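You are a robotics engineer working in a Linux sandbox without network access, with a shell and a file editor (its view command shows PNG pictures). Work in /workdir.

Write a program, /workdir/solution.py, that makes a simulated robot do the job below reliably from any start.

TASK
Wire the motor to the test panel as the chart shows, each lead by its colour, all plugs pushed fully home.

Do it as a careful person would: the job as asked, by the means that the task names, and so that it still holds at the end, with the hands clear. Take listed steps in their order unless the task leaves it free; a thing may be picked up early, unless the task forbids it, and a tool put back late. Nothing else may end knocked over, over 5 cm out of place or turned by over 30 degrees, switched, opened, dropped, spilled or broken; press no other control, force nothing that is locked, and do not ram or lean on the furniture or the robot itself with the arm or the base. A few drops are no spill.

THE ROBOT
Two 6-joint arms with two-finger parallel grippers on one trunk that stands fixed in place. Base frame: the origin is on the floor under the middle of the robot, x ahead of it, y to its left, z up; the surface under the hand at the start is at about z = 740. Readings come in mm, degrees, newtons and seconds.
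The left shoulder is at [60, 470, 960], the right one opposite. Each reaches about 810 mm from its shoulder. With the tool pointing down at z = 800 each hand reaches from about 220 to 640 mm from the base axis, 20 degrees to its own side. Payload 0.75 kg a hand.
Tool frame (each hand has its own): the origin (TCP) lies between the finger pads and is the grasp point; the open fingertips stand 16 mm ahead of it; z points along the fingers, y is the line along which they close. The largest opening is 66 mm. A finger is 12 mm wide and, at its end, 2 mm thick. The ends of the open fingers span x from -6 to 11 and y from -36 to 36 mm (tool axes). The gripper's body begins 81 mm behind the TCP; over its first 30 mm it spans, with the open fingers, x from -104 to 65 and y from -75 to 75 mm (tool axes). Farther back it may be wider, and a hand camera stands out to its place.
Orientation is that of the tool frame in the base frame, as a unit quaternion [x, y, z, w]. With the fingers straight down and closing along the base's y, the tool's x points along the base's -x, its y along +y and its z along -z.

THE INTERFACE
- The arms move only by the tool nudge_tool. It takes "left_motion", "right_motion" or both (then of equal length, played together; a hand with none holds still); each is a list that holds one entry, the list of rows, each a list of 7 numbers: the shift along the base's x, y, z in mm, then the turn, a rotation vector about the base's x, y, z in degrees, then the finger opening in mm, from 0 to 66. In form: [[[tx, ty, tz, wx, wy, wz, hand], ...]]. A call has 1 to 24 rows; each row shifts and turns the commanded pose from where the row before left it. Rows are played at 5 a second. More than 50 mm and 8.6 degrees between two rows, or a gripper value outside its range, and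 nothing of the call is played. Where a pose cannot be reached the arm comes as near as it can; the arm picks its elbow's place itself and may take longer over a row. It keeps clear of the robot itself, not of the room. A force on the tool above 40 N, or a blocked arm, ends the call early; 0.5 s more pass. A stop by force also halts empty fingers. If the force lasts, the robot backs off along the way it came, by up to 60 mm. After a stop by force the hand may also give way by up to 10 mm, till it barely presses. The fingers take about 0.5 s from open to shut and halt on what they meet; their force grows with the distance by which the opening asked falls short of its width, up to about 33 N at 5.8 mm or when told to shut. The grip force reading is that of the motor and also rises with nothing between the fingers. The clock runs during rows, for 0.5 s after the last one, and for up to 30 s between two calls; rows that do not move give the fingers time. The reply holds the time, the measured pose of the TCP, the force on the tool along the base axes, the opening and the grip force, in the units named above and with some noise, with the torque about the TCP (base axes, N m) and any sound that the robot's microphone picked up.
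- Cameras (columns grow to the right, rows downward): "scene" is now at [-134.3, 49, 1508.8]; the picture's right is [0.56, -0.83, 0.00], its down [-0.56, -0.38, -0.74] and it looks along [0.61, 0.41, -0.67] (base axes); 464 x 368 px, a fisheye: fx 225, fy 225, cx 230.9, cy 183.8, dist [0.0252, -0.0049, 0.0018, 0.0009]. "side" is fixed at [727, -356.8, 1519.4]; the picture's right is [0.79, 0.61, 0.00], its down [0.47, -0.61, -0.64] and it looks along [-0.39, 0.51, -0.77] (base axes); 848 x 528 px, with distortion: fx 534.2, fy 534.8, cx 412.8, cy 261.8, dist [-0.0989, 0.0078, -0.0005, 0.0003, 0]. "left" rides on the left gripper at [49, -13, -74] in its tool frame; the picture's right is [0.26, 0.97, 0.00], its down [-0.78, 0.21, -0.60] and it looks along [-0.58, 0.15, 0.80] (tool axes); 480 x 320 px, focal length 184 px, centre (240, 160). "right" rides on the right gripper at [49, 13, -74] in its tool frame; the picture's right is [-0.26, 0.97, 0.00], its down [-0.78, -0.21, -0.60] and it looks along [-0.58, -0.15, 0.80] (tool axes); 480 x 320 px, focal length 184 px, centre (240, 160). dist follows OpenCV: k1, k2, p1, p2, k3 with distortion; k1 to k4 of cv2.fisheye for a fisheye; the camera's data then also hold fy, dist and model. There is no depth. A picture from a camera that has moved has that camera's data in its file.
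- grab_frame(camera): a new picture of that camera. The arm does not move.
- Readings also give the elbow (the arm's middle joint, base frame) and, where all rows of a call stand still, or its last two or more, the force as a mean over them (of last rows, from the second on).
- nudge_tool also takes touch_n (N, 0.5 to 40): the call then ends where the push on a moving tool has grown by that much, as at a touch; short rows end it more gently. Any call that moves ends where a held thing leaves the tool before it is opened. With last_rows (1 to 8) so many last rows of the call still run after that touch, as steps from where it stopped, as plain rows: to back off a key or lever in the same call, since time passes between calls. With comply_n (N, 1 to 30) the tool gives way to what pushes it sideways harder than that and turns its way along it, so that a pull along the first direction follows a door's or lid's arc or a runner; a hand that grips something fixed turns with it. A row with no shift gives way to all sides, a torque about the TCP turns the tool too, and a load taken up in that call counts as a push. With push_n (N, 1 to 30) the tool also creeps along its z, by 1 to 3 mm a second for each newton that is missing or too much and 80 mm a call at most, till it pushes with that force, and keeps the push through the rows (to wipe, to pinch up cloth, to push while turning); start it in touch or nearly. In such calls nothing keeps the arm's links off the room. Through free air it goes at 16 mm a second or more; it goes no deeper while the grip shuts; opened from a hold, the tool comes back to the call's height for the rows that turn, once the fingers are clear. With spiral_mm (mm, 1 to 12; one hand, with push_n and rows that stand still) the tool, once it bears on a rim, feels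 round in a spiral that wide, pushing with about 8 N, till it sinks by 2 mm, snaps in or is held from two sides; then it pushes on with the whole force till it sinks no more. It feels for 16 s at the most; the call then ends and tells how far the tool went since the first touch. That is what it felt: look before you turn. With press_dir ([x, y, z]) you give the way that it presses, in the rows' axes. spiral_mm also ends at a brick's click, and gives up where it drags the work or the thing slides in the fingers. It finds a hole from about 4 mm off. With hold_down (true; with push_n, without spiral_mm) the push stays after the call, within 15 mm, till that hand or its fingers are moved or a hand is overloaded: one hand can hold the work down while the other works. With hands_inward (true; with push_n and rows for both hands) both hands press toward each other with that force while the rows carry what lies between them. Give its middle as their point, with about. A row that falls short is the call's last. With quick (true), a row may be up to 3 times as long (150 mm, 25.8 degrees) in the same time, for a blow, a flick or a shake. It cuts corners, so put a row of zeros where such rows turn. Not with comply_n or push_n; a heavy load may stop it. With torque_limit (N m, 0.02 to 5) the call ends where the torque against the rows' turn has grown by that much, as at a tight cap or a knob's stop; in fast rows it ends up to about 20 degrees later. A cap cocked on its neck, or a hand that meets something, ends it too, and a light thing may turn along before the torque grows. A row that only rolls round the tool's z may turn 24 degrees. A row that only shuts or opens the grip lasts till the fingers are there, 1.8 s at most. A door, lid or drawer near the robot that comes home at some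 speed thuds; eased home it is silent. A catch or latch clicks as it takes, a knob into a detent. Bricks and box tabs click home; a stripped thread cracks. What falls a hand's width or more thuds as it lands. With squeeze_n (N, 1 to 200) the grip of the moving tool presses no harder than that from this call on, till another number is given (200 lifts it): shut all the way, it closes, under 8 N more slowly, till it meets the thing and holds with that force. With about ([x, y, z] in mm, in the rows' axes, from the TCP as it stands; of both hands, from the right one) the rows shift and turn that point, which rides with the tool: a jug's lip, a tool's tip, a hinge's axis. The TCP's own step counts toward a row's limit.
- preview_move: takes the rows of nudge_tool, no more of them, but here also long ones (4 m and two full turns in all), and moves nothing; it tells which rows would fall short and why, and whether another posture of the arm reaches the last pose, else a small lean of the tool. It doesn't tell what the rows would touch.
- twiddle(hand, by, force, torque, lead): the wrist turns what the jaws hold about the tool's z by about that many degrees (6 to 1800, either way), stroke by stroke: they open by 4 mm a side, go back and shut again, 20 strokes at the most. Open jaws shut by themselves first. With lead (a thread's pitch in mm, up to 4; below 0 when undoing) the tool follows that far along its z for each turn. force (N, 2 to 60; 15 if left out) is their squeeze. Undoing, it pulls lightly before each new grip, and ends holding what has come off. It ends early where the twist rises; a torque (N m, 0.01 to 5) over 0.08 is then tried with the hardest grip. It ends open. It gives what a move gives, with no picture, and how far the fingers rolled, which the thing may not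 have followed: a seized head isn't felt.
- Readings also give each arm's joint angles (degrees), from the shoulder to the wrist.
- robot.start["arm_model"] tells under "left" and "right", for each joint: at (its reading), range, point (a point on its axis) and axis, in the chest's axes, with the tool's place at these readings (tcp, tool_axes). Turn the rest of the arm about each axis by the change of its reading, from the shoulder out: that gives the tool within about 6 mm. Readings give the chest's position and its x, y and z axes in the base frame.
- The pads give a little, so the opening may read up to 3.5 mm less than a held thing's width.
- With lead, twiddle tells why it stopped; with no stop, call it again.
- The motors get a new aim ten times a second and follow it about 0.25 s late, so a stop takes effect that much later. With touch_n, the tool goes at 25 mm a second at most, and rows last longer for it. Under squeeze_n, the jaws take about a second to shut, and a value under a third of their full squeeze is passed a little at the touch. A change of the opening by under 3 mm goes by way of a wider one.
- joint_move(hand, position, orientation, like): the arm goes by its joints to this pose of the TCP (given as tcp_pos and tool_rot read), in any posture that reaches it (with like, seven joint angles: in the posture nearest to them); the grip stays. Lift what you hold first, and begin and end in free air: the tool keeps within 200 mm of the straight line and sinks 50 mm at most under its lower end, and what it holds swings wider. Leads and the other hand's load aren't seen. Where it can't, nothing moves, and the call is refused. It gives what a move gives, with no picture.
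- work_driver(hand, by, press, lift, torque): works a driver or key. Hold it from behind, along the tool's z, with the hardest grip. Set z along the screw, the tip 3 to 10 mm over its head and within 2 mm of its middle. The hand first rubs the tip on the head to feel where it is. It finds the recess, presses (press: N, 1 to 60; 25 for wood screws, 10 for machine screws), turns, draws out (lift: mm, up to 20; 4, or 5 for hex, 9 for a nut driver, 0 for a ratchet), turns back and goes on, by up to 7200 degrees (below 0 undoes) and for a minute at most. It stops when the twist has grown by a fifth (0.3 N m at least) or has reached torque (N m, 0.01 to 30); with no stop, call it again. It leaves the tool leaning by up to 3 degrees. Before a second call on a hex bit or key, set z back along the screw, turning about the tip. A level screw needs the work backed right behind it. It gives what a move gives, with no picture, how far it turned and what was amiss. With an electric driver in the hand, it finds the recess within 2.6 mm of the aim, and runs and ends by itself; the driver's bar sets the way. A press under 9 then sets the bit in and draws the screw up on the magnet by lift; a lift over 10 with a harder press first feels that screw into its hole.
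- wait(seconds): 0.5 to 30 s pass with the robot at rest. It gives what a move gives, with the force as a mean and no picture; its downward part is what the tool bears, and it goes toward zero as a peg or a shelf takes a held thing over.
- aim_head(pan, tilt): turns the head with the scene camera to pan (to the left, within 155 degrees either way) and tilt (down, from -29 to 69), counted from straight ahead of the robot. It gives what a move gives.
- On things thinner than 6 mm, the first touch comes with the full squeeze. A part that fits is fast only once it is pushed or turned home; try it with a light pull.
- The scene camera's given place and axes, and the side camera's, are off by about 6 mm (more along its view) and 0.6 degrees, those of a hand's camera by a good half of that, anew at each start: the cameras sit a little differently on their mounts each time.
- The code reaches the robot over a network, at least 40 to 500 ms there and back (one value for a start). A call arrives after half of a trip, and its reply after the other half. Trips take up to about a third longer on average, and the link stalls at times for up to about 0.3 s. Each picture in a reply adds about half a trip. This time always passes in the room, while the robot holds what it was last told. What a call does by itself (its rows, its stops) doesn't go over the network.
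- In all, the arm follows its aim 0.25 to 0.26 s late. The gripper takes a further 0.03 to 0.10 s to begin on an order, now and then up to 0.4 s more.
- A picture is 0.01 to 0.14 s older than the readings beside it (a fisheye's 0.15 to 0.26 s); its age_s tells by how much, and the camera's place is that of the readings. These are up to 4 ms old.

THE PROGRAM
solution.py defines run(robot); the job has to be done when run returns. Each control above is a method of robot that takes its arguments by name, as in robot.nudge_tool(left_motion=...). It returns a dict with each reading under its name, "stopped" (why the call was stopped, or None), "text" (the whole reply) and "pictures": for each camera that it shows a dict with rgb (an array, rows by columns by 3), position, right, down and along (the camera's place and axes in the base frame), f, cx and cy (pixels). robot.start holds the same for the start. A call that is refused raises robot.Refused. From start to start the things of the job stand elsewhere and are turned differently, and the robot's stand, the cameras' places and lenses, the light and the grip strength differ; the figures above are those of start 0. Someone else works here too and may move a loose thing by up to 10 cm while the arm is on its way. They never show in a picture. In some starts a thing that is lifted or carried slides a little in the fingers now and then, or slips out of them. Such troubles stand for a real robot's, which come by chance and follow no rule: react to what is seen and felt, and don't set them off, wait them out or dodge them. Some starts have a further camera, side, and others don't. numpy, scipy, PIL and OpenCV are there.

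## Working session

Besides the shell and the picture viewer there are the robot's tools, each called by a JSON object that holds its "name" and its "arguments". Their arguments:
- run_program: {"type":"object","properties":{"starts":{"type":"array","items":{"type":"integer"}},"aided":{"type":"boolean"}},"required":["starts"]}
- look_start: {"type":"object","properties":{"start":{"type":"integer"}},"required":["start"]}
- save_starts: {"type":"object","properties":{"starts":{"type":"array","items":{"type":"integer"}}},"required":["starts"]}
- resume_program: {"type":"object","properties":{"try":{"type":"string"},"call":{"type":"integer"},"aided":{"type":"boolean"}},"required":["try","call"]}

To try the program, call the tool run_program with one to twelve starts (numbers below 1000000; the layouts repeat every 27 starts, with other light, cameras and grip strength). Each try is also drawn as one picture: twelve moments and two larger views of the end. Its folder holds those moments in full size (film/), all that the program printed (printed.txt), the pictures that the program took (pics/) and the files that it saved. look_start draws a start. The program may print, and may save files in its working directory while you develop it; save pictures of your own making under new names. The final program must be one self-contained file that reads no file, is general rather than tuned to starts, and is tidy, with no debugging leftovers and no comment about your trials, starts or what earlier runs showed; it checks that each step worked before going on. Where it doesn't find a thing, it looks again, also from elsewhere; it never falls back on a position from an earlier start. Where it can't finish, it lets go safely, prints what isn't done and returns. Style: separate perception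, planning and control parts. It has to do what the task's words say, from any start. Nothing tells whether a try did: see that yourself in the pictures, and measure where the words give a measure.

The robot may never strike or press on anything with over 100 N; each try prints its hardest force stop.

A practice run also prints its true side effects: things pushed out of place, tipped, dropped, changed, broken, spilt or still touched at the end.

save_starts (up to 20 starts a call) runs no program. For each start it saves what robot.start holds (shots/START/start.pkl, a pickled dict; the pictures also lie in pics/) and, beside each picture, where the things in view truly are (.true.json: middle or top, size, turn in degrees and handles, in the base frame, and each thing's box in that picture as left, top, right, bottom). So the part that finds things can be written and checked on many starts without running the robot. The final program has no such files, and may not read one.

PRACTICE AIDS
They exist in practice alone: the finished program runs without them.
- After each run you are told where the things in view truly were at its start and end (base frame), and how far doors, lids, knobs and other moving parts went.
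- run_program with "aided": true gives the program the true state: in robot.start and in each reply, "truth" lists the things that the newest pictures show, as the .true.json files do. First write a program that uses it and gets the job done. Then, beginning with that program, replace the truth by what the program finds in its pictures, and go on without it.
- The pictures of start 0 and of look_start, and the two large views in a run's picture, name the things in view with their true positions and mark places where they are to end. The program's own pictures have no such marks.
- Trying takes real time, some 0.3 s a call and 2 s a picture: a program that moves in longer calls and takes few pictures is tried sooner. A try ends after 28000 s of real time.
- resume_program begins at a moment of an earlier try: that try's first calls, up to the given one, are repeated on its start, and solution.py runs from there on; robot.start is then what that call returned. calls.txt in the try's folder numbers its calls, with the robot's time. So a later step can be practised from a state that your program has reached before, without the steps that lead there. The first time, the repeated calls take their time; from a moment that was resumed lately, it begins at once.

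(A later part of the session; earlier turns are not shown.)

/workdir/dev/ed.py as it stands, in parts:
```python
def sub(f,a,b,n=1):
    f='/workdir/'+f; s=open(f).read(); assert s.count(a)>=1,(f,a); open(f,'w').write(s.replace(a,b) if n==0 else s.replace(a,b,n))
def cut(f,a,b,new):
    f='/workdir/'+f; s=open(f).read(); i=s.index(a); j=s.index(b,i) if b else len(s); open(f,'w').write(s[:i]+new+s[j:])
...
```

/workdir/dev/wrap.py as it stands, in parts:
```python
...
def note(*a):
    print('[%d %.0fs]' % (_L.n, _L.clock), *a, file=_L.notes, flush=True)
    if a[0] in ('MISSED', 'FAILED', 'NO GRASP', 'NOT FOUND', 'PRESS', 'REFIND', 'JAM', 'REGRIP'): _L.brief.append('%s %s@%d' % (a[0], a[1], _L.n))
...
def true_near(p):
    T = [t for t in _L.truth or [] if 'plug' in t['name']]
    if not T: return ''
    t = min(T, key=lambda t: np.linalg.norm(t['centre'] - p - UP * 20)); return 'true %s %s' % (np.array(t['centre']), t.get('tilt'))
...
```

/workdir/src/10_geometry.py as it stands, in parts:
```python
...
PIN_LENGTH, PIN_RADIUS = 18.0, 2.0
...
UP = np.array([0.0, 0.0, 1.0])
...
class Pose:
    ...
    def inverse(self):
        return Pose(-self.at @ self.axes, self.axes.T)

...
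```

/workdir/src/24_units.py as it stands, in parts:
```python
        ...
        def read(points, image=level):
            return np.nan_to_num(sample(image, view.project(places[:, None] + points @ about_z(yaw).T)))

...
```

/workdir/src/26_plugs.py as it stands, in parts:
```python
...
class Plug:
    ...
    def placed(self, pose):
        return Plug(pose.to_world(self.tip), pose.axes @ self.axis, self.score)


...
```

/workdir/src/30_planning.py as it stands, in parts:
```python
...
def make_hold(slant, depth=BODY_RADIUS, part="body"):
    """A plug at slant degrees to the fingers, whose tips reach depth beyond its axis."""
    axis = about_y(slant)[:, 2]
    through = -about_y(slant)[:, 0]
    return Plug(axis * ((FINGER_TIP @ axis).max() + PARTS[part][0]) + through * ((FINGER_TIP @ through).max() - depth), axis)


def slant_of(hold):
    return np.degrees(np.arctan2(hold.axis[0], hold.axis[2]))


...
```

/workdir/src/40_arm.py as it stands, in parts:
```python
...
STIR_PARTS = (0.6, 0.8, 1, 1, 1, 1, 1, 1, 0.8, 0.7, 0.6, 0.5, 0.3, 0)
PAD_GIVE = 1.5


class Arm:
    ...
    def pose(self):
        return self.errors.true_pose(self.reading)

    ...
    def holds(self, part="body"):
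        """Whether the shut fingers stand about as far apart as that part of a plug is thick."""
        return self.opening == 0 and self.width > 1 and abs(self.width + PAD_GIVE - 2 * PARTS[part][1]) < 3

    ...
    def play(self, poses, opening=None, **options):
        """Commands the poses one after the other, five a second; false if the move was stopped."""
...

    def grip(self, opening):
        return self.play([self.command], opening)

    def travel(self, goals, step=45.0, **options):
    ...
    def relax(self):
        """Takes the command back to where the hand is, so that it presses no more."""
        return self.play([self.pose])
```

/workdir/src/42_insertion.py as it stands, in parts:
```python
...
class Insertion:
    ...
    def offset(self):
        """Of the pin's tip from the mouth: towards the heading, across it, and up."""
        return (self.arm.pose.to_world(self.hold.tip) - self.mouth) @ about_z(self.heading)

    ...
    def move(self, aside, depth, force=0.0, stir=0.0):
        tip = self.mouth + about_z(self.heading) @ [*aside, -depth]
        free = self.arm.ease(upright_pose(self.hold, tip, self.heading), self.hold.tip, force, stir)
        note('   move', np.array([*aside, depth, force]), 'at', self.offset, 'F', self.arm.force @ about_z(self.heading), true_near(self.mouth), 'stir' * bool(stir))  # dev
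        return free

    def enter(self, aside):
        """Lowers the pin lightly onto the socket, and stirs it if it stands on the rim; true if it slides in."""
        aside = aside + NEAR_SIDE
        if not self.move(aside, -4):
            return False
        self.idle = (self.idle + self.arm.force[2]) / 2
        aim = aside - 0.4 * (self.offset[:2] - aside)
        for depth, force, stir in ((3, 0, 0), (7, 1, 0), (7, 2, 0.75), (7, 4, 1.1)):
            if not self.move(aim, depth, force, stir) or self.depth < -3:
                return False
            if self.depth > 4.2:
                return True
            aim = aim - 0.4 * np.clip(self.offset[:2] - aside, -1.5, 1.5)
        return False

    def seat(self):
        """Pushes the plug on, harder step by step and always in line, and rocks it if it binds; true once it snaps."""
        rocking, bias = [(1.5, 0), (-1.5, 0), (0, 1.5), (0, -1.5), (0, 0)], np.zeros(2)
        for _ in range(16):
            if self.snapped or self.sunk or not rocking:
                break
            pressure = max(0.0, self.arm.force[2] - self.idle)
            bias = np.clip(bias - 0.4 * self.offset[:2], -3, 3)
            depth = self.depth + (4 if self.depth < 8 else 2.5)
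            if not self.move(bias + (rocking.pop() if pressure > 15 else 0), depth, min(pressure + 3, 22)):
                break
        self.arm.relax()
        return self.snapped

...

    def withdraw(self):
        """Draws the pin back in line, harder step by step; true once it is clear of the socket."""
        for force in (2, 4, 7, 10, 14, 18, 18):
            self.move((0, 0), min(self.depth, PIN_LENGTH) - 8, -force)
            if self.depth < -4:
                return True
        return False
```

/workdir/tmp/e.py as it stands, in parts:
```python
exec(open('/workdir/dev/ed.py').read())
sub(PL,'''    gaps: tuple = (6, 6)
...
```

```bash
cd /workdir && cat src/26_plugs.py; cat dev/wrap.py; cat dev/ed.py; cat ev.sh nt.sh
```

```text
# ======================================================================================
# Perception: the plugs
# ======================================================================================

@dataclass
class Plug:
    tip: np.ndarray
    axis: np.ndarray          # the way the pin points
    score: float = 0.0
    buried: float = 0.0       # the share of its body that other leads cross
    room: tuple = (20, 20)    # how far from its axis the next lead lies, to its right and to its left

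    def at(self, back):
        return self.tip - np.multiply.outer(back, self.axis)

    @property
    def middle(self):
        return self.at(BODY_MIDDLE)

    @property
    def right(self):
        return unit(np.cross(self.axis, UP if abs(self.axis[2]) < 0.97 else [-1.0, 0.0, 0.0]))

    @property
    def reversed(self):
        return Plug(self.at(2 * BODY_MIDDLE), -self.axis)

    def placed(self, pose):
        return Plug(pose.to_world(self.tip), pose.axes @ self.axis, self.score)


def probes(*rows):
    """Points about a plug, on both sides of it: how far back from the tip, how far out, and a third value
    that tells how far a round face bulges there when it is seen at a slant."""
    return np.array([(back, side * out, bulge) for backs, out, bulge in rows for back in backs
                     for side in ((1, -1) if out else (1,))], float)


ON_BODY = probes(((19.3, 22), 0, -5.5), ((19.6, 22), 4.5, -3), ((27, 33, 39, 45, 51, 55, 60), 0, 0),
                 ((27, 33, 39, 45), 4.7, 0), ((51,), 2.4, 0))
OFF_BODY = probes(((20, 28, 36, 45), 7.4, 0), ((24, 40), 9, 0), ((16.6, 13.5), 4, -4), ((52, 57), 5.5, 1))
ON_PIN = probes(((1.5, 4, 8, 12), 0, 0), ((4, 10), 1.1, 0))
OFF_PIN = probes(((3, 9), 3.8, 0), ((-1.5, -3), 0, 0))
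AHEAD = probes(*(((back,), out, 0) for back in (-3.5, -8) for out in (0, 2, 4)))      # a lead goes on where a pin ends
PROBES = [ON_BODY, OFF_BODY, ON_PIN, OFF_PIN, AHEAD]

# The outline as rows of probes, each with the degrees by which it faces forward there, and its weight.
OUTLINE_ROWS = ((((0,), 0.3, -0.6), 90, 1.5), (((1.5,), 1.35, 0), 23, 1), (((4, 7, 10, 13), 2, 0), 0, 1),
                (((18,), 1, -5), 90, 0.7), (((18,), 3.2, -3.9), 80, 1.3), (((18.5,), 5.1, -2.2), 45, 1),
                (((21, 24, 27), 5.95, 0), 0, 1), (((31, 36, 41, 45), 5.95, 0), 0, 0.6), (((48,), 4.8, 1.8), -80, 2),
                (((52,), 3.15, 0), -9, 0.7), (((55,), 2.65, 0), -9, 0.7), (((56,), 2.2, 1), -60, 0.7))
OUTLINE = probes(*(row[0] for row in OUTLINE_ROWS))
OUTLINE_FACING, OUTLINE_WEIGHT = np.array([row[1:] for row in OUTLINE_ROWS for _ in probes(row[0])]).T
OUTLINE_RUN = np.column_stack([np.cos(np.radians(OUTLINE_FACING)),
                               np.sin(np.radians(OUTLINE_FACING)) * np.sign(OUTLINE[:, 1]), 0 * OUTLINE_FACING])


def mat_colour(views, panel):
    """The logarithm of the colour that the mat in front of the panel has for a camera."""
    points = panel.pose.to_world(grid(np.arange(-220, -60, 12), np.arange(-440, 240, 12), [-DECK_HEIGHT]))
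    seen = np.concatenate([sample(view.masked(view.rgb), view.project(points)) for view in views])
    return np.nanmedian(np.log(seen + 8), axis=0)


def colour_maps(view, mat):
    """For each lead's colour, and for brass, how much each pixel looks like it, from 0 to 1."""
    red, green, blue = (np.log(cv2.GaussianBlur(view.rgb, (0, 0), 0.6) + 8) - mat).transpose(2, 0, 1)
    warm, cool = red - green, blue - green
    maps = {
        "red": soft_step(warm + 0.3 * cool, 0.55, 0.5),
        "yellow": soft_step(-cool, 0.55, 0.45) * soft_step(warm, 0.0, 0.2) * soft_step(-warm, -0.7, 0.2),
        "blue": soft_step(0.8 * cool - 0.6 * warm, 0.42, 0.35) * soft_step(cool, 0.2, 0.2),
        "green": soft_step(-0.9 * warm - 0.45 * cool, 0.4, 0.4) * soft_step(-cool, 0.05, 0.15),
    }
    golden = np.minimum(2 * warm, 0.3 * warm - cool) * soft_step(-warm, -0.8, 0.3)
    golden = cv2.morphologyEx(np.maximum(golden, 0).astype(np.float32), cv2.MORPH_TOPHAT, np.ones((15, 15)))
    maps["brass"] = soft_step(golden / np.clip(cv2.dilate(golden, np.ones((5, 5))), 0.2, 0.6), 0.55, 0.6)
    darkness = -np.maximum(np.maximum(red, green), blue)
    black = (soft_step(darkness / 0.55 + np.minimum(warm + cool, 0.25) / 0.16, 1.55, 1.2)
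             * soft_step(-np.hypot(warm - 0.1, cool - 0.08), -0.33, 0.15))
    maps["black"] = cv2.morphologyEx(black.astype(np.float32), cv2.MORPH_CLOSE, np.ones((3, 3)))
    return {name: view.masked(image) for name, image in maps.items()}


def edge_map(view):
    """At twice the picture's size, the squared slope of its light (xx, xy, yy), scaled to 1 on any clear edge."""
    def enlarged(image):
        return cv2.GaussianBlur(cv2.resize(image, None, fx=2, fy=2, interpolation=cv2.INTER_CUBIC), (0, 0), 0.8)
    light = view.rgb ** 2
    light = enlarged(light - 0.7 * light.mean(axis=2, keepdims=True))
    across, down = (cv2.Sobel(light, -1, *order) / 4 for order in ((1, 0), (0, 1)))
    slopes = np.dstack([(a * b).sum(axis=2) for a, b in ((across, across), (across, down), (down, down))])
    grain = enlarged(6 * cv2.blur(view.grey + 5, (5, 5))) ** 2
    return slopes / (cv2.dilate(slopes[..., 0] + slopes[..., 2], np.ones((5, 5))) + grain)[..., None]


def probe_pixels(view, tips, axes, points):
    """Where the probes of many plugs fall in a view."""
    back, out, bulge = points.T
    sight = tips - view.camera.at
    sideways = np.cross(axes, sight)
    apart = np.linalg.norm(sideways, axis=1, keepdims=True) + 1e-6
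    back = back + bulge * np.minimum(np.abs(np.sum(sight * axes, axis=1, keepdims=True) - back) / apart, 8)
    return view.project(tips[:, None] - axes[:, None] * back[..., None] + (sideways / apart)[:, None] * out[:, None])


def colour_scores(view, colour, tips, axes):
    """How well plugs so placed match the colours of a view, 1 at best, and the share of each that is in view."""
    pixels = probe_pixels(view, tips, axes, np.concatenate(PROBES))
    groups = np.split(pixels, np.cumsum([len(group) for group in PROBES])[:-1], axis=1)
    values = [sample(view.maps[name], group) for name, group in zip([colour] * 2 + ["brass"] * 3, groups)]
    on_body, off_body, on_pin, off_pin = (np.nan_to_num(value, nan=0.2).mean(axis=1) for value in values[:4])
    goes_on = np.nan_to_num(values[4]).reshape(-1, 2, 5).max(axis=2).min(axis=1)
    seen = 0.65 * np.isfinite(values[0]).mean(axis=1) + 0.35 * np.isfinite(values[2]).mean(axis=1)
    return 0.65 * (on_body - off_body) + 0.35 * (on_pin - np.maximum(off_pin, goes_on * (colour == "yellow"))), seen


def outline_scores(view, tips, axes, weights=OUTLINE_WEIGHT):
    """How well the outlines of plugs so placed fall on the edges in a view, about 0.7 at best."""
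    pixels = probe_pixels(view, tips, axes, OUTLINE)
    x, y = np.moveaxis(unit(probe_pixels(view, tips, axes, OUTLINE + 0.1 * OUTLINE_RUN) - pixels), -1, 0)
    xx, xy, yy = np.moveaxis(sample(view.maps["edges"], 2 * pixels + 0.5), -1, 0)
    return np.average(np.nan_to_num(xx * y * y - 2 * xy * x * y + yy * x * x, nan=0.3), axis=1, weights=weights)


def joint_scores(views, colour, tips, axes, sharpness=0.0):
    """The match of colours over several views, where the nearer count more and what is hidden counts little.

    The outline in the last view has a share of sharpness in it.
    """
    total = weight = shown = 0.0
    for view in views:
        score, seen = colour_scores(view, colour, tips, axes)
        nearness = 1 / np.linalg.norm(tips.mean(axis=0) - view.camera.at)
        total, weight, shown = total + nearness * score, weight + nearness * seen, np.maximum(shown, seen)
    scores = total / (weight + 1e-9) * (0.5 + 0.5 * shown) * np.minimum(2 * shown, 1)
    return (1 - sharpness) * scores + sharpness * outline_scores(views[-1], tips, axes) if sharpness else scores


def optimise(score, spread, rounds=7, count=160):
    """The cross-entropy method, from zero: the parameters that score best, and their score."""
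    random, mean, covariance = np.random.default_rng(0), np.zeros(len(spread)), np.diag(np.square(spread))
    for _ in range(rounds):
        trials = random.multivariate_normal(mean, covariance, count)
        elite = trials[np.argsort(-score(trials))[:count // 8]]
        covariance = 0.85 * (elite - mean).T @ (elite - mean) / len(elite) + 0.15 * covariance
        mean = elite.mean(axis=0)
    return mean, score(mean[None])[0]


def adjust_plug(views, colour, plug, bench, flat, sharpness):
    """The best pose near a given one, either level at its height or in any way."""
    sight = unit(plug.middle - views[-1].camera.at)
    aside = unit(np.cross(sight, plug.axis))
    if flat:
        shifts, leans = 3 * np.array([plug.axis, plug.right]), np.array([0.15 * plug.right])
    else:
        shifts = np.array([3 * aside, 3 * np.cross(sight, aside), (7 + 12 * sharpness) * sight])
        leans = np.array([0.15 * aside, (0.25 + 0.5 * sharpness) * np.cross(aside, plug.axis)])

    def model(trials):
        axes = unit(plug.axis + trials[:, len(shifts):] @ leans)
        return plug.middle + trials[:, :len(shifts)] @ shifts + axes * BODY_MIDDLE, axes

    def score(trials):
        tips, axes = model(trials)
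        return joint_scores(views, colour, tips, axes, sharpness) - bench.implausibility(tips, axes)

    freedoms = len(shifts) + len(leans)
    found, value = optimise(score, np.full(freedoms, 0.4 if sharpness else 1.0), rounds=3 + freedoms)
    return Plug(*(part[0] for part in model(found[None])), value)


def surroundings(view, colour, plug):
    """How much of a plug's body other leads cross, and the room that leads leave on either side of it."""
    along, outs = plug.at(np.arange(24.0, 47, 2)), np.arange(8.5, 20)

    def leads(points, names):
        return np.max([np.nan_to_num(sample(view.maps[name], view.project(points))) for name in names], axis=0)
    taken = [(leads(along + side * plug.right * outs[:, None, None], CHART) > 0.6).sum(axis=1) > 2 for side in (1, -1)]
    return (leads(along, [name for name in CHART if name != colour]).mean(),
            tuple(min(outs[hit], default=20) for hit in taken))


def refine_plug(views, colour, plug, bench):
    """The best pose near a rough one, either way round; a plug lies flat unless the views say otherwise."""
    eye, level = views[-1].camera.at, bench.ground(plug.middle) + BODY_RADIUS
    rest = eye + (plug.middle - eye) * (level - eye[2]) / min(plug.middle[2] - eye[2], -1.0)
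    axis, found = unit(plug.axis * [1, 1, 0] + [1e-3, 0, 0]), []
    for start, flat in ((Plug(rest + axis * BODY_MIDDLE, axis), True), (plug, False)):
        rough = adjust_plug(views, colour, start, bench, flat, 0.0)
        found.append(max((adjust_plug(views, colour, way, bench, flat, 0.55) for way in (rough, rough.reversed)),
                         key=lambda fit: fit.score) if rough.score > 0.3 else rough)
    lying, raised = found
    plug = raised if raised.score > lying.score + 0.04 else lying
    plug.buried, plug.room = surroundings(views[-1], colour, plug)
    return plug


def thick_spots(view, colour, bench):
    """The pixels where a colour is about as thick as a plug's body, not as thin as its lead."""
    mask = (np.nan_to_num(view.maps[colour]) > 0.45).astype(np.uint8)
    thickness = cv2.GaussianBlur(cv2.distanceTransform(mask, cv2.DIST_L2, 5), (0, 0), 1.0)
    rows, columns = np.nonzero((thickness >= cv2.dilate(thickness, np.ones((3, 3))) - 0.4) & (thickness > 1.3))
    pixels = np.column_stack([columns, rows])
    places = view.on_level(pixels, TABLE_Z + BODY_RADIUS)
    ratio = thickness[rows, columns] * view.camera.to_local(places)[:, 2] / view.focal / BODY_RADIUS
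    ratio *= (ratio < 2.5) & (bench.within(places) | bench.within(view.on_level(pixels, DECK_Z + 30)))
    spots = []
    while len(spots) < 100 and (ratio > 0.5).any():
        spots.append(pixels[ratio.argmax()])
        ratio *= np.linalg.norm(places - places[ratio.argmax()], axis=1) > 7 * max(1, ratio.max())
    return spots


DIRECTIONS = np.array([(about_z(heading) @ about_y(dip))[:, 0] for dip, step in ((0, 12), (-25, 18), (25, 15), (50, 20), (75, 45))
                       for heading in range(0, 360, step)])


def rough_plugs(views, colour, bench, lying=False):
    """For each thick spot, the best of a coarse set of plugs that lie flat there, and of those that don't."""
    rough, rises, directions = [], (6, 16, 27, 38, 49, 62, 76, 92)[:1 if lying else None], DIRECTIONS[:30 if lying else None]
    for view in views:
        for pixel in thick_spots(view, colour, bench):
            middles = np.array([view.on_level(pixel, TABLE_Z + rise) for rise in rises])
            axes = np.tile(directions, (len(middles), 1))
            tips = middles.repeat(len(directions), axis=0) + axes * BODY_MIDDLE
            if lying or colour_scores(view, colour, tips[::5], axes[::5])[0].max() > 0.25:
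                scores = joint_scores(views, colour, tips, axes) - bench.implausibility(tips, axes)
                rough += [Plug(tips[best], axes[best], scores[best]) for best in {scores.argmax(), scores[:30].argmax()}]
    return sorted((plug for plug in rough if plug.score > 0.2), key=lambda plug: -plug.score)


def distinct(plugs, apart, twist=181):
    """The best of each cluster of plugs that are alike in place and direction, the surest first."""
    kept = []
    for plug in sorted(plugs, key=lambda plug: -plug.score):
        if all(np.linalg.norm(plug.middle - other.middle) > apart or angle_between(plug.axis, other.axis) > twist
               for other in kept):
            kept.append(plug)
    return kept


def find_plugs(views, colour, bench):
    """The loose plugs of a colour in views of one moment, the surest first."""
    refined = [refine_plug(views, colour, plug, bench) for plug in distinct(rough_plugs(views, colour, bench), 12, 20)[:10]]
    eye, found = views[-1].camera.at, []
    seated = [bench.home(name) for name in CHART[colour] if name in bench.seated]
    for plug in distinct(refined, 11):
        sight = unit(plug.middle - eye)
        if plug.score > 0.44 and all(np.linalg.norm(np.cross(other.middle - eye, sight)) > 9 for other in found + seated):
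            found.append(plug)
    return found


def fit_hold(view, colour, hold, doubt):
    """A held plug in tool axes, from a view and from how it was thought to sit; doubt scales the search."""
    across, place = np.cross(hold.axis, [0.0, 1.0, 0.0]), (hold.tip - PINCH) @ hold.axis
    spread = np.array([2.0 * doubt, 1.0 * doubt, 0.4, 0.07 * doubt, 0.02])

    def model(trials):
        axes = unit(hold.axis * [1, 0, 1] + trials[:, 3:4] * across + trials[:, 4:] * [0, 1, 0])
        pinched = hold.at(place) * [1, 0, 1] + trials[:, 1:3] @ np.array([across, [0, 1, 0]])
        return pinched + axes * (place + trials[:, :1]), axes

    def match(trials):
        tips, axes = model(trials)
        return joint_scores([view], colour, view.tool.to_world(tips), axes @ view.tool.axes.T, 0.8)

    found, _ = optimise(lambda trials: match(trials) - 0.007 * np.log1p((trials / spread) ** 2).sum(axis=1),
                        1.5 * spread, rounds=12, count=480)
    return Plug(*(part[0] for part in model(found[None])), match(found[None])[0])


def fit_standing(view, colour, mouth):
    """A plug that stands in a socket, at whatever depth and lean."""
    spread = np.array([5, 0.06, 0.06, 0.7, 0.7])

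    def model(trials):
        axes = unit(trials[:, 1:3] @ np.eye(2, 3) - UP)
        return mouth + trials[:, 3:] @ np.eye(2, 3) + axes * np.clip(PIN_LENGTH - 3 + trials[:, :1], 3, PIN_LENGTH + 2), axes

    def match(trials):
        tips, axes = model(trials)
        on, off = (np.nan_to_num(sample(view.colours[colour], probe_pixels(view, tips, axes, group)), nan=0.4).mean(axis=1)
                   for group in (ON_BODY, OFF_BODY))
        return 0.45 * (on - off) + 0.55 * outline_scores(view, tips, axes, OUTLINE_WEIGHT * (OUTLINE[:, 0] >= PIN_LENGTH))

    found, _ = optimise(lambda trials: match(trials) - 0.004 * ((trials / spread)[:, 1:] ** 2).sum(axis=1),
                        1.5 * spread, rounds=10, count=320)
    return Plug(*(part[0] for part in model(found[None])), match(found[None])[0])


# ---- dev wrapper (not part of the final program)
import pickle as _pk, time as _tm, traceback as _tb
np.set_printoptions(precision=1, suppress=True, linewidth=200)
class _Log:
    def __init__(s, r):
        s._r = r; s.start = r.start; s.Refused = r.Refused; s.n = 0; s.clock = r.start.get('clock', 0); s.t0 = _tm.time(); s.truth = None
        s.f = open('log.pkl', 'wb'); s._put(('start', {}, r.start)); s.notes = open('notes.txt', 'w'); s.shown = open('shown.pkl', 'wb'); s.brief = []; s.state = open('state.pkl', 'wb')
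    def _put(s, e):
        _pk.dump(e, s.f); s.f.flush()
    def __getattr__(s, name):
        f = getattr(s._r, name)
        def g(**k):
            if s.clock > LIMIT + 200: raise TimeoutError
            t = _tm.time(); r = f(**k); r['wall'] = _tm.time() - t; s.n += 1; s.clock = r.get('clock', s.clock)
            s.truth = r.get('truth')
            s._put((name, k, r))
            if r.get('stopped') or r.get('heard') or any('out of reach' in a for a in r):
                note('   !', r.get('stopped'), r.get('heard'), [(a, r[a]) for a in r if 'out of reach' in a])
            return r
        return g
_run = run
_L = None
def note(*a):
    print('[%d %.0fs]' % (_L.n, _L.clock), *a, file=_L.notes, flush=True)
    if a[0] in ('MISSED', 'FAILED', 'NO GRASP', 'NOT FOUND', 'PRESS', 'REFIND', 'JAM', 'REGRIP'): _L.brief.append('%s %s@%d' % (a[0], a[1], _L.n))
def _true(colour): return [(np.array(t['centre']), t.get('tilt')) for t in _L.truth or [] if t['name'] == colour + ' plug']
def _err(colour, p):
    T = _true(colour)
    if not T: return ''
    c, tilt = min(T, key=lambda t: np.linalg.norm(t[0] - p.at(28.))); return 'true %s tilt %s err %s' % (c, tilt, p.at(28.) - c)
def true_near(p):
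    T = [t for t in _L.truth or [] if 'plug' in t['name']]
    if not T: return ''
    t = min(T, key=lambda t: np.linalg.norm(t['centre'] - p - UP * 20)); return 'true %s %s' % (np.array(t['centre']), t.get('tilt'))
def tell(colour, plugs):
    for p in plugs: note('  ', colour, p.middle, 'hd %.0f dip %.0f sc %.2f bu %.2f room %d %d' % (heading_of(p.axis), -np.degrees(np.arcsin(p.axis[2])), p.score, p.buried, *p.room), _err(colour, p))
    if not plugs: note('  ', colour, 'none', _true(colour))
def tell_hold(w, v, colour, a, b, thing=None):
    socket = thing and min(thing.sockets, key=lambda n: np.linalg.norm(thing.socket(n) - b.placed(v.tool).tip))
    ang = lambda h: np.degrees(np.arctan2(h.axis[0], h.axis[2])); d = b.tip - a.tip
    note('   hold w %.1f tip' % w.arm.width, b.tip, 'slant %.1f->%.1f along %.1f across %.1f sc %.2f' % (ang(a), ang(b), d @ a.axis, d @ np.cross(a.axis, [0, 1, 0]), b.score), _err(colour, b.placed(v.tool)))
    show(v, [b.placed(v.tool)], 'hold', socket and round_edge(w.bench.socket(socket), RING_RADIUS, 16).points)
def show(v, plugs, label, pts=None):
    L = []
    for pl in plugs:
        sd = unit(np.cross(pl.axis, pl.middle - v.camera.at)); o = [(0, 2), (18, 2), (18, 6), (46, 6), (56, 2.5)]
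        L.append(v.project(np.array([pl.at(s) + sd * t for s, t in o] + [pl.at(s) - sd * t for s, t in o[::-1]])))
    if pts is not None: L.append(v.project(pts))
    b = _W.bench; fl = lambda p: (p.at, p.axes)
    _pk.dump(dict(n=getattr(v, 'n', 0), label=label, hand=v.hand, width=v.width, tool=fl(v.tool), mount=fl(v.mount), units=[fl(u.pose) for u in b.units], seated=set(b.seated), mat=_W.mats[v.hand], plugs=[(p.tip, p.axis, p.score) for p in plugs]), _L.state); _L.state.flush()
    _pk.dump((_L.n, label, cv2.imencode('.jpg', v.rgb[..., ::-1].astype('u1'), [1, 92])[1], L), _L.shown); _L.shown.flush()
_init, _picture = Wiring.__init__, Arm.picture
def _i(self, robot):
    global _W
    _W = self; _init(self, robot)
def _p(self):
    v = _picture(self); v.n = _L.n; return v
Wiring.__init__, Arm.picture = _i, _p
def run(robot):
    global _L
    _L = _Log(robot)
    try: _run(_L)
    except Exception: print(_tb.format_exc()[-900:]); note(_tb.format_exc())
    finally:
        _L.f.close(); print(_L.brief, 'wall %.0f cpu %.0f' % (_tm.time() - _L.t0, _tm.process_time()))

def sub(f,a,b,n=1):
    f='/workdir/'+f; s=open(f).read(); assert s.count(a)>=1,(f,a); open(f,'w').write(s.replace(a,b) if n==0 else s.replace(a,b,n))
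def cut(f,a,b,new):
    f='/workdir/'+f; s=open(f).read(); i=s.index(a); j=s.index(b,i) if b else len(s); open(f,'w').write(s[:i]+new+s[j:])
G,V,ED,H,U,P,B,PL,A,T=['src/'+n+'.py' for n in '10_geometry 20_view 21_edges 22_hand 24_units 26_plugs 28_bench 30_planning 40_arm 50_task'.split()]
#!/bin/bash
# ev.sh RUNNO [pattern]: key events per start
for d in runs/$1_start*; do echo "== $d"; grep -E "${2:-PICK|MISSED|FAILED|NO GRASP|NOT FOUND|put down|! [^N]|pop|Error|PRESS|RIM|REFIND|JAM|REGRIP}" $d/notes.txt | grep -v 'push told' | sed 's/  */ /g' | cut -c1-${3:-110}; done
#!/bin/bash
# nt.sh start lo hi [exclude]: notes between calls
d=$(ls -d runs/*_start$1 runs/$1 2>/dev/null | tail -1)
awk -v lo=$2 -v hi=$3 '{n=substr($1,2)+0} n>=lo&&n<=hi' $d/notes.txt | grep -vE "${4:-^$}" | sed 's/  */ /g' | cut -c1-190
```

```bash
cd /workdir && cat src/10_geometry.py src/20_view.py
```

```text
"""Wires a motor to its test panel with five coloured leads.

Each plug is taken at a slant, so that the hand's camera sees its pin, stood upright over its
socket, lined up by sight and pushed until it snaps home.  Lengths are in mm, angles in degrees.
"""
import itertools
import re
from dataclasses import dataclass
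from typing import NamedTuple

import cv2
import numpy as np
from scipy.spatial.transform import Rotation

# ======================================================================================
# The job and its things
# ======================================================================================

CHART = {
    "red": ("SUPPLY LIVE", "AMMETER IN"),
    "yellow": ("AMMETER OUT", "LAMP IN"),
    "blue": ("LAMP OUT", "FIELD IN"),
    "green": ("FIELD OUT", "ROTOR IN"),
    "black": ("ROTOR OUT", "SUPPLY NEUTRAL"),
}
COLOUR_OF = {socket: colour for colour, sockets in CHART.items() for socket in sockets}
TABLE_Z = 740.0
DECK_HEIGHT = 43.0            # the faces that carry the sockets, over the table
DECK_Z = TABLE_Z + DECK_HEIGHT
DECK_FRONT = -25.0            # their front edge, from the row of sockets
RING_RADIUS, RING_HEIGHT = 6.6, 1.0
PIN_LENGTH, PIN_RADIUS = 18.0, 2.0
BODY_END, BODY_RADIUS = 48.0, 6.0     # places on a plug are counted back from the pin's tip
BODY_MIDDLE, PLUG_LENGTH = 33.0, 56.0
PANEL_LABEL = (46, -45, 0), (103, 45, 0)


# ======================================================================================
# Geometry and kinematics
# ======================================================================================

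UP = np.array([0.0, 0.0, 1.0])
SIDE = {"left": 1.0, "right": -1.0}
UPPER_ARM, FOREARM, HAND_LENGTH, ELBOW_OFFSET = 305.94, 300.0, 199.6, 11.31
JOINT_LOW = np.array([-175.0, -104.0, 2.0, -175.0, 6.0, -175.0])      # the wrist stays bent one way
JOINT_HIGH = np.array([175.0, 70.0, 178.0, 175.0, 126.0, 175.0])


def about_z(angle):
    c, s = np.cos(np.radians(angle)), np.sin(np.radians(angle))
    return np.array([[c, -s, 0], [s, c, 0], [0, 0, 1]])


def about_y(angle):
    c, s = np.cos(np.radians(angle)), np.sin(np.radians(angle))
    return np.array([[c, 0, s], [0, 1, 0], [-s, 0, c]])


def turn(vector):
    return Rotation.from_rotvec(vector, degrees=True).as_matrix()


def turn_between(start, end):
    """The rotation vector that takes one orientation to another."""
    return Rotation.from_matrix(end @ start.T).as_rotvec(degrees=True)


def unit(vectors):
    return vectors / np.maximum(np.linalg.norm(vectors, axis=-1, keepdims=True), 1e-9)


def angle_between(a, b):
    return np.degrees(np.arccos(np.clip(np.sum(a * b, axis=-1), -1, 1)))


def swing(a, b):
    """The smallest rotation that takes direction a to direction b."""
    return turn(unit(np.cross(a, b)) * angle_between(a, b))


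def heading_of(vector):
    return np.degrees(np.arctan2(vector[1], vector[0]))


def wrap(angle):
    return (angle + 180) % 360 - 180


def leaning(heading, lean):
    """The tool with its camera side towards heading, its fingers swung that way from straight down."""
    return about_z(heading) @ about_y(-lean) @ np.diag([1.0, -1.0, -1.0])


def grid(xs, ys, zs):
    return np.array(list(itertools.product(xs, ys, zs)), float)


def corners(box):
    return grid(*zip(*box))


def box_distance(points, box):
    """How far points lie outside a box; below 0 inside it."""
    outside = np.maximum(np.array(box[0]) - points, points - np.array(box[1]))
    return np.linalg.norm(np.maximum(outside, 0), axis=-1) + np.minimum(outside.max(axis=-1), 0)


@dataclass
class Pose:
    at: np.ndarray
    axes: np.ndarray

    def to_world(self, points):
        return points @ self.axes.T + self.at

    def to_local(self, points):
        return (points - self.at) @ self.axes

    def carry(self, local):
        return Pose(self.to_world(local.at), self.axes @ local.axes)

    def inverse(self):
        return Pose(-self.at @ self.axes, self.axes.T)

    def step_to(self, other):
        """The shift and the rotation vector, in one array, that lead to another pose."""
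        return np.concatenate([other.at - self.at, turn_between(self.axes, other.axes)])

    def shifted(self, by):
        return Pose(self.at + by, self.axes)

    def turned(self, rotation, pivot):
        return Pose(pivot + rotation @ (self.at - pivot), rotation @ self.axes)


class Kinematics:
    """One arm: waist, shoulder, elbow, and a wrist whose three axes meet."""

    def __init__(self, hand):
        self.sense = -SIDE[hand]
        self.shoulder = np.array([60.0, 470.0 * SIDE[hand], 960.0])

    def pose(self, joints):
        waist = about_z(self.sense * joints[0])
        forearm = waist @ about_y(joints[1] + joints[2])
        tool = forearm @ about_z(self.sense * joints[3]) @ about_y(joints[4]) @ about_z(self.sense * joints[5])
        elbow = self.shoulder + waist @ about_y(joints[1] + ELBOW_OFFSET)[:, 2] * UPPER_ARM
        return Pose(elbow + forearm[:, 2] * FOREARM + tool[:, 2] * HAND_LENGTH, tool)

    def _reach(self, target, end):
        """Waist, shoulder and elbow that bring a point fixed to the forearm as near as can be to the target."""
        x, y, z = target - self.shoulder
        out, lower = np.sqrt(max(x * x + y * y - end[1] ** 2, 1.0)), np.hypot(end[0], end[2])
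        span = np.clip(np.hypot(out, z), abs(UPPER_ARM - lower) + 1, UPPER_ARM + lower - 0.5)
        rise = np.arccos((UPPER_ARM ** 2 + span ** 2 - lower ** 2) / (2 * UPPER_ARM * span))
        fall = np.arccos((lower ** 2 + span ** 2 - UPPER_ARM ** 2) / (2 * lower * span))
        waist = np.degrees(np.arctan2(y, x) - np.arctan2(end[1], out))
        shoulder = np.degrees(np.arctan2(out, z) - rise) - ELBOW_OFFSET
        elbow = np.degrees(rise + fall - np.arctan2(end[0], end[2])) + ELBOW_OFFSET
        return [self.sense * waist, shoulder, elbow]

    def joints(self, pose):
        arm = self._reach(pose.at - pose.axes[:, 2] * HAND_LENGTH, UP * FOREARM)
        rest = (about_z(self.sense * arm[0]) @ about_y(arm[1] + arm[2])).T @ pose.axes
        wrist = np.degrees([self.sense * np.arctan2(rest[1, 2], rest[0, 2]), np.arccos(np.clip(rest[2, 2], -1, 1)),
                            self.sense * np.arctan2(rest[2, 1], -rest[2, 0])])
        return np.concatenate([arm, wrist])

    def joints_with_wrist(self, position, wrist):
        hand = about_z(self.sense * wrist[0]) @ about_y(wrist[1])[:, 2]
        return np.concatenate([self._reach(position, UP * FOREARM + hand * HAND_LENGTH), wrist])

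    def forearm(self, pose):
        """Points along the middle of the forearm."""
        joints = self.joints(pose)
        way = about_z(self.sense * joints[0]) @ about_y(joints[1] + joints[2])[:, 2]
        return pose.at - pose.axes[:, 2] * HAND_LENGTH - np.outer([0, 100, 200], way)

    def leeway(self, pose):
        """Degrees left to the nearest joint limit, a straight elbow counting as one; below 0 out of reach."""
        joints = self.joints(pose)
        return min((joints - JOINT_LOW).min(), (JOINT_HIGH - joints).min(), (joints[2] - 22) / 2)

    def path(self, start, goal, step=45.0):
        """Poses about a row apart: the TCP goes straight while the wrist's joints turn evenly."""
        first, last = self.joints(start)[3:], self.joints(goal)[3:]

        def poses(count):
            return [self.pose(self.joints_with_wrist(start.at + (goal.at - start.at) * part, first + (last - first) * part))
                    for part in np.arange(1, count) / count] + [goal]
        rough = poses(6)
        sharpest = max(np.linalg.norm(turn_between(a.axes, b.axes)) for a, b in zip([start] + rough, rough))
        return poses(int(max(np.linalg.norm(goal.at - start.at) / step, np.abs(last - first).max() / 14, sharpest * 0.75)) + 1)


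KINEMATICS = {hand: Kinematics(hand) for hand in SIDE}


@dataclass
class Unit:
    """The panel or the motor.  Its frame lies amid its sockets, x to the rear, y along the row."""
    name: str
    length: float
    depth: float
    sockets: dict             # name: y
    parts: list               # boxes that stand on or behind the deck: (lowest, highest corner)
    pose: Pose = None

    def socket(self, name):
        return self.pose.to_world(np.array([0.0, self.sockets[name], RING_HEIGHT]))

    @property
    def deck(self):
        return (DECK_FRONT, -self.length / 2, -DECK_HEIGHT), (DECK_FRONT + self.depth, self.length / 2, 0)


def make_panel():
    sockets = {"AMMETER OUT": 205, "AMMETER IN": 155, "SUPPLY LIVE": 25, "SUPPLY NEUTRAL": -25, "LAMP IN": -150, "LAMP OUT": -200}
    meter, lamp = ((37, 143, 0), (97, 216, 12)), ((50, -197, 0), (94, -153, 66))
    return Unit("panel", 489.5, 129.3, sockets, [meter, lamp])


def make_motor():
    sockets = {"ROTOR OUT": 69, "ROTOR IN": 25, "FIELD OUT": -25, "FIELD IN": -69}
    board, drum = ((-30, -96, -43), (118, 96, -31)), ((34, -90, -32), (112, 58, 46))
    return Unit("motor", 190, 50, sockets, [board, drum])


# ======================================================================================
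# Perception: pictures
# ======================================================================================

def soft_step(values, middle, width):
    return np.clip(0.5 + (values - middle) / width, 0, 1)


def sample(image, pixels):
    """Bilinear values of an image at an array of (column, row); not a number outside it."""
    flat = np.ascontiguousarray(pixels, np.float32).reshape(-1, 2)
    padded = np.zeros((-(-len(flat) // 1024) * 1024, 2), np.float32)
    padded[:len(flat)] = flat
    values = cv2.remap(image, padded.reshape(-1, 1024, 2), None, cv2.INTER_LINEAR,
                       borderMode=cv2.BORDER_CONSTANT, borderValue=(np.nan,) * 4)
    return values.reshape(-1, *image.shape[2:])[:len(flat)].reshape(pixels.shape[:-1] + image.shape[2:])


def fill_hull(mask, pixels):
    cv2.fillConvexPoly(mask, cv2.convexHull(np.clip(pixels * 4, -2e4, 2e4).astype(np.int32)), 1, shift=2)


class View:
    """A picture and the pose of its camera, whose axes are right, down and along."""

    def __init__(self, picture):
        self.rgb = np.asarray(picture["rgb"], np.float32)
        self.grey = self.rgb.mean(axis=2)
        self.camera = Pose(np.array(picture["position"], float),
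                           np.array([picture["right"], picture["down"], picture["along"]], float).T)
        self.focal = float(picture["f"])
        self.centre = np.array([picture["cx"], picture["cy"]], float) - 0.5
        self.fisheye = picture["dist"] if picture.get("model") == "fisheye" else None

    def project(self, points, camera=None):
        local = (camera or self.camera).to_local(points)
        plane = local[..., :2] / np.maximum(local[..., 2:], 1e-3)
        if self.fisheye is not None:
            radius = np.maximum(np.linalg.norm(plane, axis=-1, keepdims=True), 1e-9)
            angle = np.arctan(radius)
            plane = plane / radius * angle * np.polyval([*self.fisheye[::-1], 1], angle ** 2)
        return plane * self.focal + self.centre

    def rays(self, pixels):
        plane = (np.asarray(pixels, float) - self.centre) / self.focal
        return unit(np.concatenate([plane, np.ones_like(plane[..., :1])], axis=-1)) @ self.camera.axes.T

    def on_level(self, pixels, height):
        rays = self.rays(pixels)
        return self.camera.at + rays * (height - self.camera.at[2]) / np.minimum(rays[..., 2:], -1e-3)
```

```bash
cd /workdir && grep -n "insert LAMP OUT" -A22 runs/015_start14/notes.txt | grep -E "move|!|PUSHED|standing" | sed 's/  */ /g' | cut -c1-170; echo; grep -n "insert LAMP IN" -A26 runs/015_start15/notes.txt | grep -E "move|!|PUSHED|standing" | sed 's/  */ /g'| cut -c1-170; echo; grep -E "PRESS|REGRIP" runs/015_start*/notes.txt | cut -c1-170; cat dev/t40.py | head -40
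```

```text
253-[218 395s] move [ 0.8 0. -4. 0. ] at [2.3 0.2 3.1] F [4.9 9.5 1.7] true [ 556. -100. 817.] 1 
254-[219 396s] move [ 0.2 -0.1 3. 0. ] at [ 0.2 0.2 -1.4] F [5.5 8.8 3.4] true [ 558. -100. 812.] 1 
255-[220 398s] move [ 0.5 -0.2 7. 1. ] at [-0.7 0.1 -5.1] F [0.9 1.6 3.6] true [ 559. -100. 808.] 2 
256-[221 399s] move [ 0.3 -0.1 9.1 4.2] at [-0.6 0.6 -8.5] F [-1.6 0.8 5.9] true [ 559. -100. 805.] 2 
257-[222 401s] move [ 0.5 -0.3 11. 6.6] at [ -0.4 0.6 -11.4] F [-2.4 -1.3 5.9] true [ 559. -100. 802.] 3 
258-[223 402s] move [ 0.7 -0.5 13.9 6.6] at [ -0.3 0.6 -11.8] F [-0.7 3.2 9.9] true [ 559. -100. 802.] 3 
259-[224 404s] move [ 0.8 -0.7 14.3 10.6] at [ -0.1 0.2 -13.3] F [-4. -6.9 13.1] true [ 559. -100. 800.] 3 
260-[225 405s] move [ 0.9 -0.8 15.8 13.8] at [ -0.2 0.4 -13.7] F [-4.5 -3.5 14.2] true [ 559. -100. 799.] 3 
261-[226 407s] move [ 0.9 -1. 16.2 14.8] at [ -0.3 0.5 -13.9] F [-1.4 2.8 16.4] true [ 559. -100. 799.] 3 
262-[227 408s] move [ 1. -1.2 16.4 17. ] at [ -0.3 0.5 -16.1] F [-9.8 -9.8 14.6] true [ 559. -100. 797.] 3 
263-[228 409s] ! None snap []
264-[228 409s] move [ 1.1 -1.4 18.6 15.2] at [ -0.2 0.5 -16.9] F [-8. -6.2 15.2] true [ 559. -100. 797.] 3 
265-[231 413s] PUSHED right blue LAMP OUT True
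267-[232 413s] standing LAMP OUT rise 1.5 tilt 4 sc 0.60 true [ 560. -100. 797.] 0

330-[281 451s] move [ 0.8 0. -4. 0. ] at [ 0.9 -0.2 4.1] F [-1.8 2. 2. ] true [558. 51. 818.] 2 
331-[282 452s] move [0.8 0.1 3. 0. ] at [ 0.5 -0. -1.6] F [ 6.2 -4.5 2.4] true [558. 50. 813.] 2 
332-[283 454s] move [0.9 0.1 7. 1. ] at [-0.9 0.1 -5.9] F [ 2.3 -4. 3.7] true [559. 50. 808.] 2 
333-[284 455s] move [ 0.4 -0. 9.9 4.2] at [-0.8 -0.1 -7.4] F [-3. 0.3 6.1] true [559. 50. 807.] 2 
334-[285 456s] move [ 0.7 -0. 11.4 6.5] at [ -0.2 -0.3 -12.3] F [-3.6 2.3 6.7] true [558. 50. 802.] 4 
335-[286 457s] move [ 0.7 0.1 14.8 7.2] at [ -0.2 -0.3 -12.5] F [ 4.1 -3.3 12. ] true [558. 50. 802.] 4 
336-[287 459s] move [ 0.8 0.3 15. 12.4] at [ -0.2 -0.5 -14.1] F [-12.9 8.7 12.6] true [558. 50. 800.] 4 
337-[288 460s] move [ 0.9 0.5 16.6 13.1] at [ 0.2 -0.6 -14.2] F [-8.6 2.7 12.1] true [558. 50. 800.] 4 
338-[289 460s] move [ 0.8 0.7 16.7 12.6] at [ 0.8 -0.7 -14.1] F [-6.3 1.7 12.4] true [558. 50. 800.] 5 
339-[290 461s] move [ 0.5 1. 16.6 12.9] at [ 0.6 -0.8 -14.2] F [-7.1 3.5 13.7] true [558. 50. 800.] 5 
340-[291 462s] move [ 0.3 1.3 16.7 14.1] at [ 0.7 -0.7 -14.2] F [-0.9 -3.2 15.5] true [558. 50. 800.] 5 
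341-[292 463s] move [ 0. 1.6 16.7 15.9] at [ 0.5 -0.7 -14.3] F [-1.9 -1.3 19. ] true [558. 50. 800.] 5 
342-[293 465s] move [-0.2 1.9 16.8 19.4] at [ 0.5 -0.7 -14.5] F [-2.6 0.9 20.5] true [558. 50. 800.] 5 
343-[294 466s] move [-0.4 0.7 17. 20.9] at [ 0.2 -0.8 -15.5] F [-10.8 6.6 25. ] true [558. 50. 799.] 5 
344-[295 467s] move [-0.5 4. 18. 22. ] at [ 0.8 -1. -16. ] F [-4.5 -2.5 20. ] true [558. 50. 798.] 5 
345-[296 468s] move [-2.3 2.9 18.5 20.4] at [ 0.6 -0.8 -16.2] F [ 2.2 -4.3 22.1] true [558. 50. 798.] 5 
346-[297 469s] move [ 0.5 3. 18.7 22. ] at [ 0.4 -0.7 -16.7] F [-8. 3.8 22.1] true [558. 50. 797.] 5 
347-[300 472s] move [ 0. 0. 16. 0.] at [ 0.4 -0.8 -16.8] F [ 7.2 -5.3 3.2] true [560. 50. 797.] 0 
348-[301 474s] move [-0.2 0.4 16. 0. ] at [ 0.5 -0.3 -17.3] F [ 0.1 0. -0.5] true [560. 50. 797.] 0 
350-[303 477s] ! None snap []

runs/015_start11/notes.txt:[424 686s] PRESS LAMP OUT
runs/015_start11/notes.txt:[431 698s] REGRIP  12.9 [33.7 -6.4 32.9] true [563.  54. 796.] 11
runs/015_start15/notes.txt:[302 474s] REGRIP  10.6 [29.4 -0.2 33.2] true [560.  50. 797.] 1
# seating: told force at the snap, and the state before it
exec(open('/workdir/dev/load.py').read())
import re
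num=lambda s:np.array([float(x) for x in re.findall(r'-?\d+\.?\d*',s)])
R=[];st=0;n=0
for d in sorted(glob.glob(f'/workdir/runs/{sys.argv[1]}_start*')):
    L=[l[l.index(']')+1:].strip() for l in open(d+'/notes.txt') if ']' in l]
    st+=sum('stir' in l for l in L); n+=sum(l.startswith('RIM') for l in L)
    for i,l in enumerate(L):
        if 'None snap' in l and L[i-1].startswith('move') and L[i+1].startswith('move'):
            a,b=num(L[i-1]),num(L[i+1]); R.append((b[3],a[3],a[9],a[12],a[13],b[12],-b[6],-a[6]))
R=np.array(R); print('stirs',st,'rims',n)
print('told',np.percentile(R[:,0],[0,10,25,50,75,90,100]),'Fz before',np.percentile(R[:,2],[0,10,25,50,75,90,100]))
for t in range(7): print('tilt',t,np.sort(R[R[:,4]==t,0]).round(0))
print('z before',np.unique(R[:,3],return_counts=True)); print('depth after+z',(R[:,6]+R[:,5]).mean(),(R[:,6]+R[:,5]).std(),'before',(R[:,7]+R[:,3]).mean(),(R[:,7]+R[:,3]).std()); print(R[R[:,5]>796])
```

```bash
cd /workdir && ./nt.sh 015_start11 424 440 'arrive' | cut -c1-150; echo; grep -n "insert LAMP OUT" -A28 runs/015_start11/notes.txt | grep -E "move|!|PUSHED|standing|hold" | sed 's/  */ /g' | cut -c1-150
```

```text
[424 686s] fit motor True 44/56 [ 0.1 -0.3 0.3 -0.3 0.2 0.1] []
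[424 686s] standing FIELD OUT rise -2.0 tilt 3 sc 0.61 true [ 586. -156. 795.] 0
[424 686s] standing FIELD IN rise -1.9 tilt 4 sc 0.61 true [ 595. -198. 796.] 1
[424 686s] PRESS LAMP OUT
[427 691s] fit panel True 117/172 [-1.4 -0.8 1.2 -0.1 0.2 0. ] []
[427 691s] standing LAMP OUT rise 5.3 tilt 2 sc 0.56 true [560. 50. 800.] 1
[429 696s] move [ 0. 0. 12.7 0. ] at [ 2.8 0.1 -12.4] F [ 9.3 -9. 4.9] true [561. 50. 800.] 3 
[430 697s] move [-1.4 -0.1 12.7 0. ] at [ 2.1 -0. -12.5] F [ 10.3 -10.9 5.1] true [561. 50. 800.] 3 
[431 698s] ! stopped in row 1 (left hand): the force on the tool passed its limit at 40 N (the readings are from after the stop); the commanded pose i
[431 698s] REGRIP 12.9 [33.7 -6.4 32.9] true [563. 54. 796.] 11

245-[214 342s] hold w 10.9 tip [31.9 0.6 36.7] slant 51.8->55.4 along 0.7 across -0.9 sc 0.58 true [562. 48. 822.] tilt 3 err [-3. -7.8 -1.7]
247-[215 344s] move [ 0.8 0. -4. 0. ] at [ 2. 1.3 -0.8] F [-11.7 -9.3 -4.9] true [558. 49. 813.] 1 
248-[216 347s] move [ 0.3 -0.5 3. 0. ] at [ 0.8 -0.4 -1.4] F [10.9 7.2 4. ] true [558. 50. 812.] 1 
249-[217 348s] move [ 0.3 -0.4 7. 1. ] at [ 0.3 0.3 -5.1] F [7.7 6.9 5.1] true [559. 50. 809.] 1 
250-[218 351s] move [-0.1 -0.1 9.1 9.8] at [ 2.4 0.3 -12.5] F [-6.4 -5.4 9.7] true [558. 49. 802.] 5 
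251-[219 353s] move [-1.1 -0.3 15. 14.4] at [ 2.5 0.7 -15.2] F [ 1.8 1.1 16. ] true [558. 49. 800.] 4 
252-[220 355s] move [-2.1 -0.6 17.7 20.8] at [ 5.4 1.2 -26. ] F [-1.8 -1.8 17.3] true [559. 49. 800.] 4 
253-[221 356s] ! stopped in row 2 (right hand): the held thing left the tool; the commanded pose is now the measured one None []
254-[223 359s] PUSHED right blue LAMP OUT False
256-[224 359s] standing LAMP OUT rise 5.1 tilt 0 sc 0.69 true [560. 50. 800.] 0
264-[230 376s] pick ('pin', 90, 0, 0, (6, 6)) 5.5 moved 26.0 twist 0.6
268-[234 380s] pick ('pin', 90, 0, 0, (6, 6)) 5.5 moved 0.5 twist 0.0
```

```bash
cd /workdir && cat > /tmp/e1.py <<'EOF'
exec(open('/workdir/dev/ed.py').read())
I='src/42_insertion.py'
sub(I,"self.idle = (self.idle + self.arm.force[2]) / 2","self.idle = max(self.idle, self.arm.force[2])")
cut(I,"    def seat(self):","    def withdraw(self):",'''    def seat(self, limit):
        """Pushes the plug on in line, harder step by step up to a limit, and rocks it if it binds; true once it snaps."""
        rocking, bias, force = [(0, 1.5), (0, -1.5), (1.5, 0), (-1.5, 0), (0, 0)], np.zeros(2), 0.0
        for _ in range(16):
            if self.snapped or self.sunk or not rocking:
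                break
            force = np.clip(self.arm.force[2] - self.idle + 3, 3, min(force + 5, limit))
            bias = np.clip(bias - 0.4 * self.offset[:2], -3, 3)
            depth = self.depth + (4 if self.depth < 8 else 2.5)
            if not self.move(bias + (rocking.pop() if force > limit - 2 else 0), depth, force):
                break
        for more, rock in ((1, 0), (3, 1), (4, -1)) if self.snapped else ():       # it snaps a little short of home
            if self.sunk or not self.move(bias + [rock, 0], self.depth + 2, min(max(force, 10) + more, 18)) or self.depth > PIN_LENGTH:
                break
        self.arm.relax()
        return self.snapped

    def regrip(self, depth):
        """Takes the plug anew, free of strain, as it stands by itself at a depth; true if it alone is between the fingers."""
        arm = self.arm
        arm.grip(21)
        self.hold = make_hold(slant_of(self.hold))
        self.move((0, 0), depth)
        self.move(-0.5 * self.offset[:2], depth)
        arm.grip(0, LIGHT_SQUEEZE)
        note('REGRIP', '', arm.width, self.offset, true_near(self.mouth))  # dev
        if arm.holds():
            arm.relax()
            arm.grip(0)
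        self.hold = Plug(self.mouth - UP * depth, -UP).placed(arm.pose.inverse())
        note('   regripped', arm.width, self.hold.tip, true_near(self.mouth))  # dev
        return arm.holds()

    def drive_home(self):
        """Seats a plug that has entered, in a new grip if it binds or the fingers slide; true once it snaps."""
        if not self.seat(16) and self.depth > 10 and self.regrip(min(self.depth, PIN_LENGTH - 3)):
            self.seat(20)
        return self.snapped

''')
sub(A,'''    def grip(self, opening):
        return self.play([self.command], opening)
''','''    def grip(self, opening, squeeze=FULL_SQUEEZE):
        return self.play([self.command], opening, squeeze_n=squeeze)
''')
sub(A,"PAD_GIVE = 1.5\n","PAD_GIVE = 1.5\nLIGHT_SQUEEZE, FULL_SQUEEZE = 12, 200\n")
EOF
python3 /tmp/e1.py; grep -h "shut " runs/01[2-5]*/notes.txt | awk '{print $4}' | sort -n | uniq -c | tr '\n' ';'; grep -h "hold w" runs/01[2-5]*/notes.txt | awk '{print $5}' | sort -n | uniq -c | tr '\n' ';'
```

```text
      2 0.0;      1 2.6;      4 2.7;      1 5.3;      1 9.8;      3 10.1;      9 10.2;      6 10.3;     56 10.4;     55 10.5;     76 10.6;     36 10.7;     15 10.8;     16 10.9;      1 11.2;      1 11.3;      1 11.4;      1 12.2;      1 12.5;      1 16.8;      3 0.0;      1 8.9;      2 9.8;      4 9.9;      7 10.1;     26 10.2;     14 10.3;    152 10.4;    201 10.5;    295 10.6;    126 10.7;     52 10.8;     23 10.9;      1 11.4;      3 12.0;
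```

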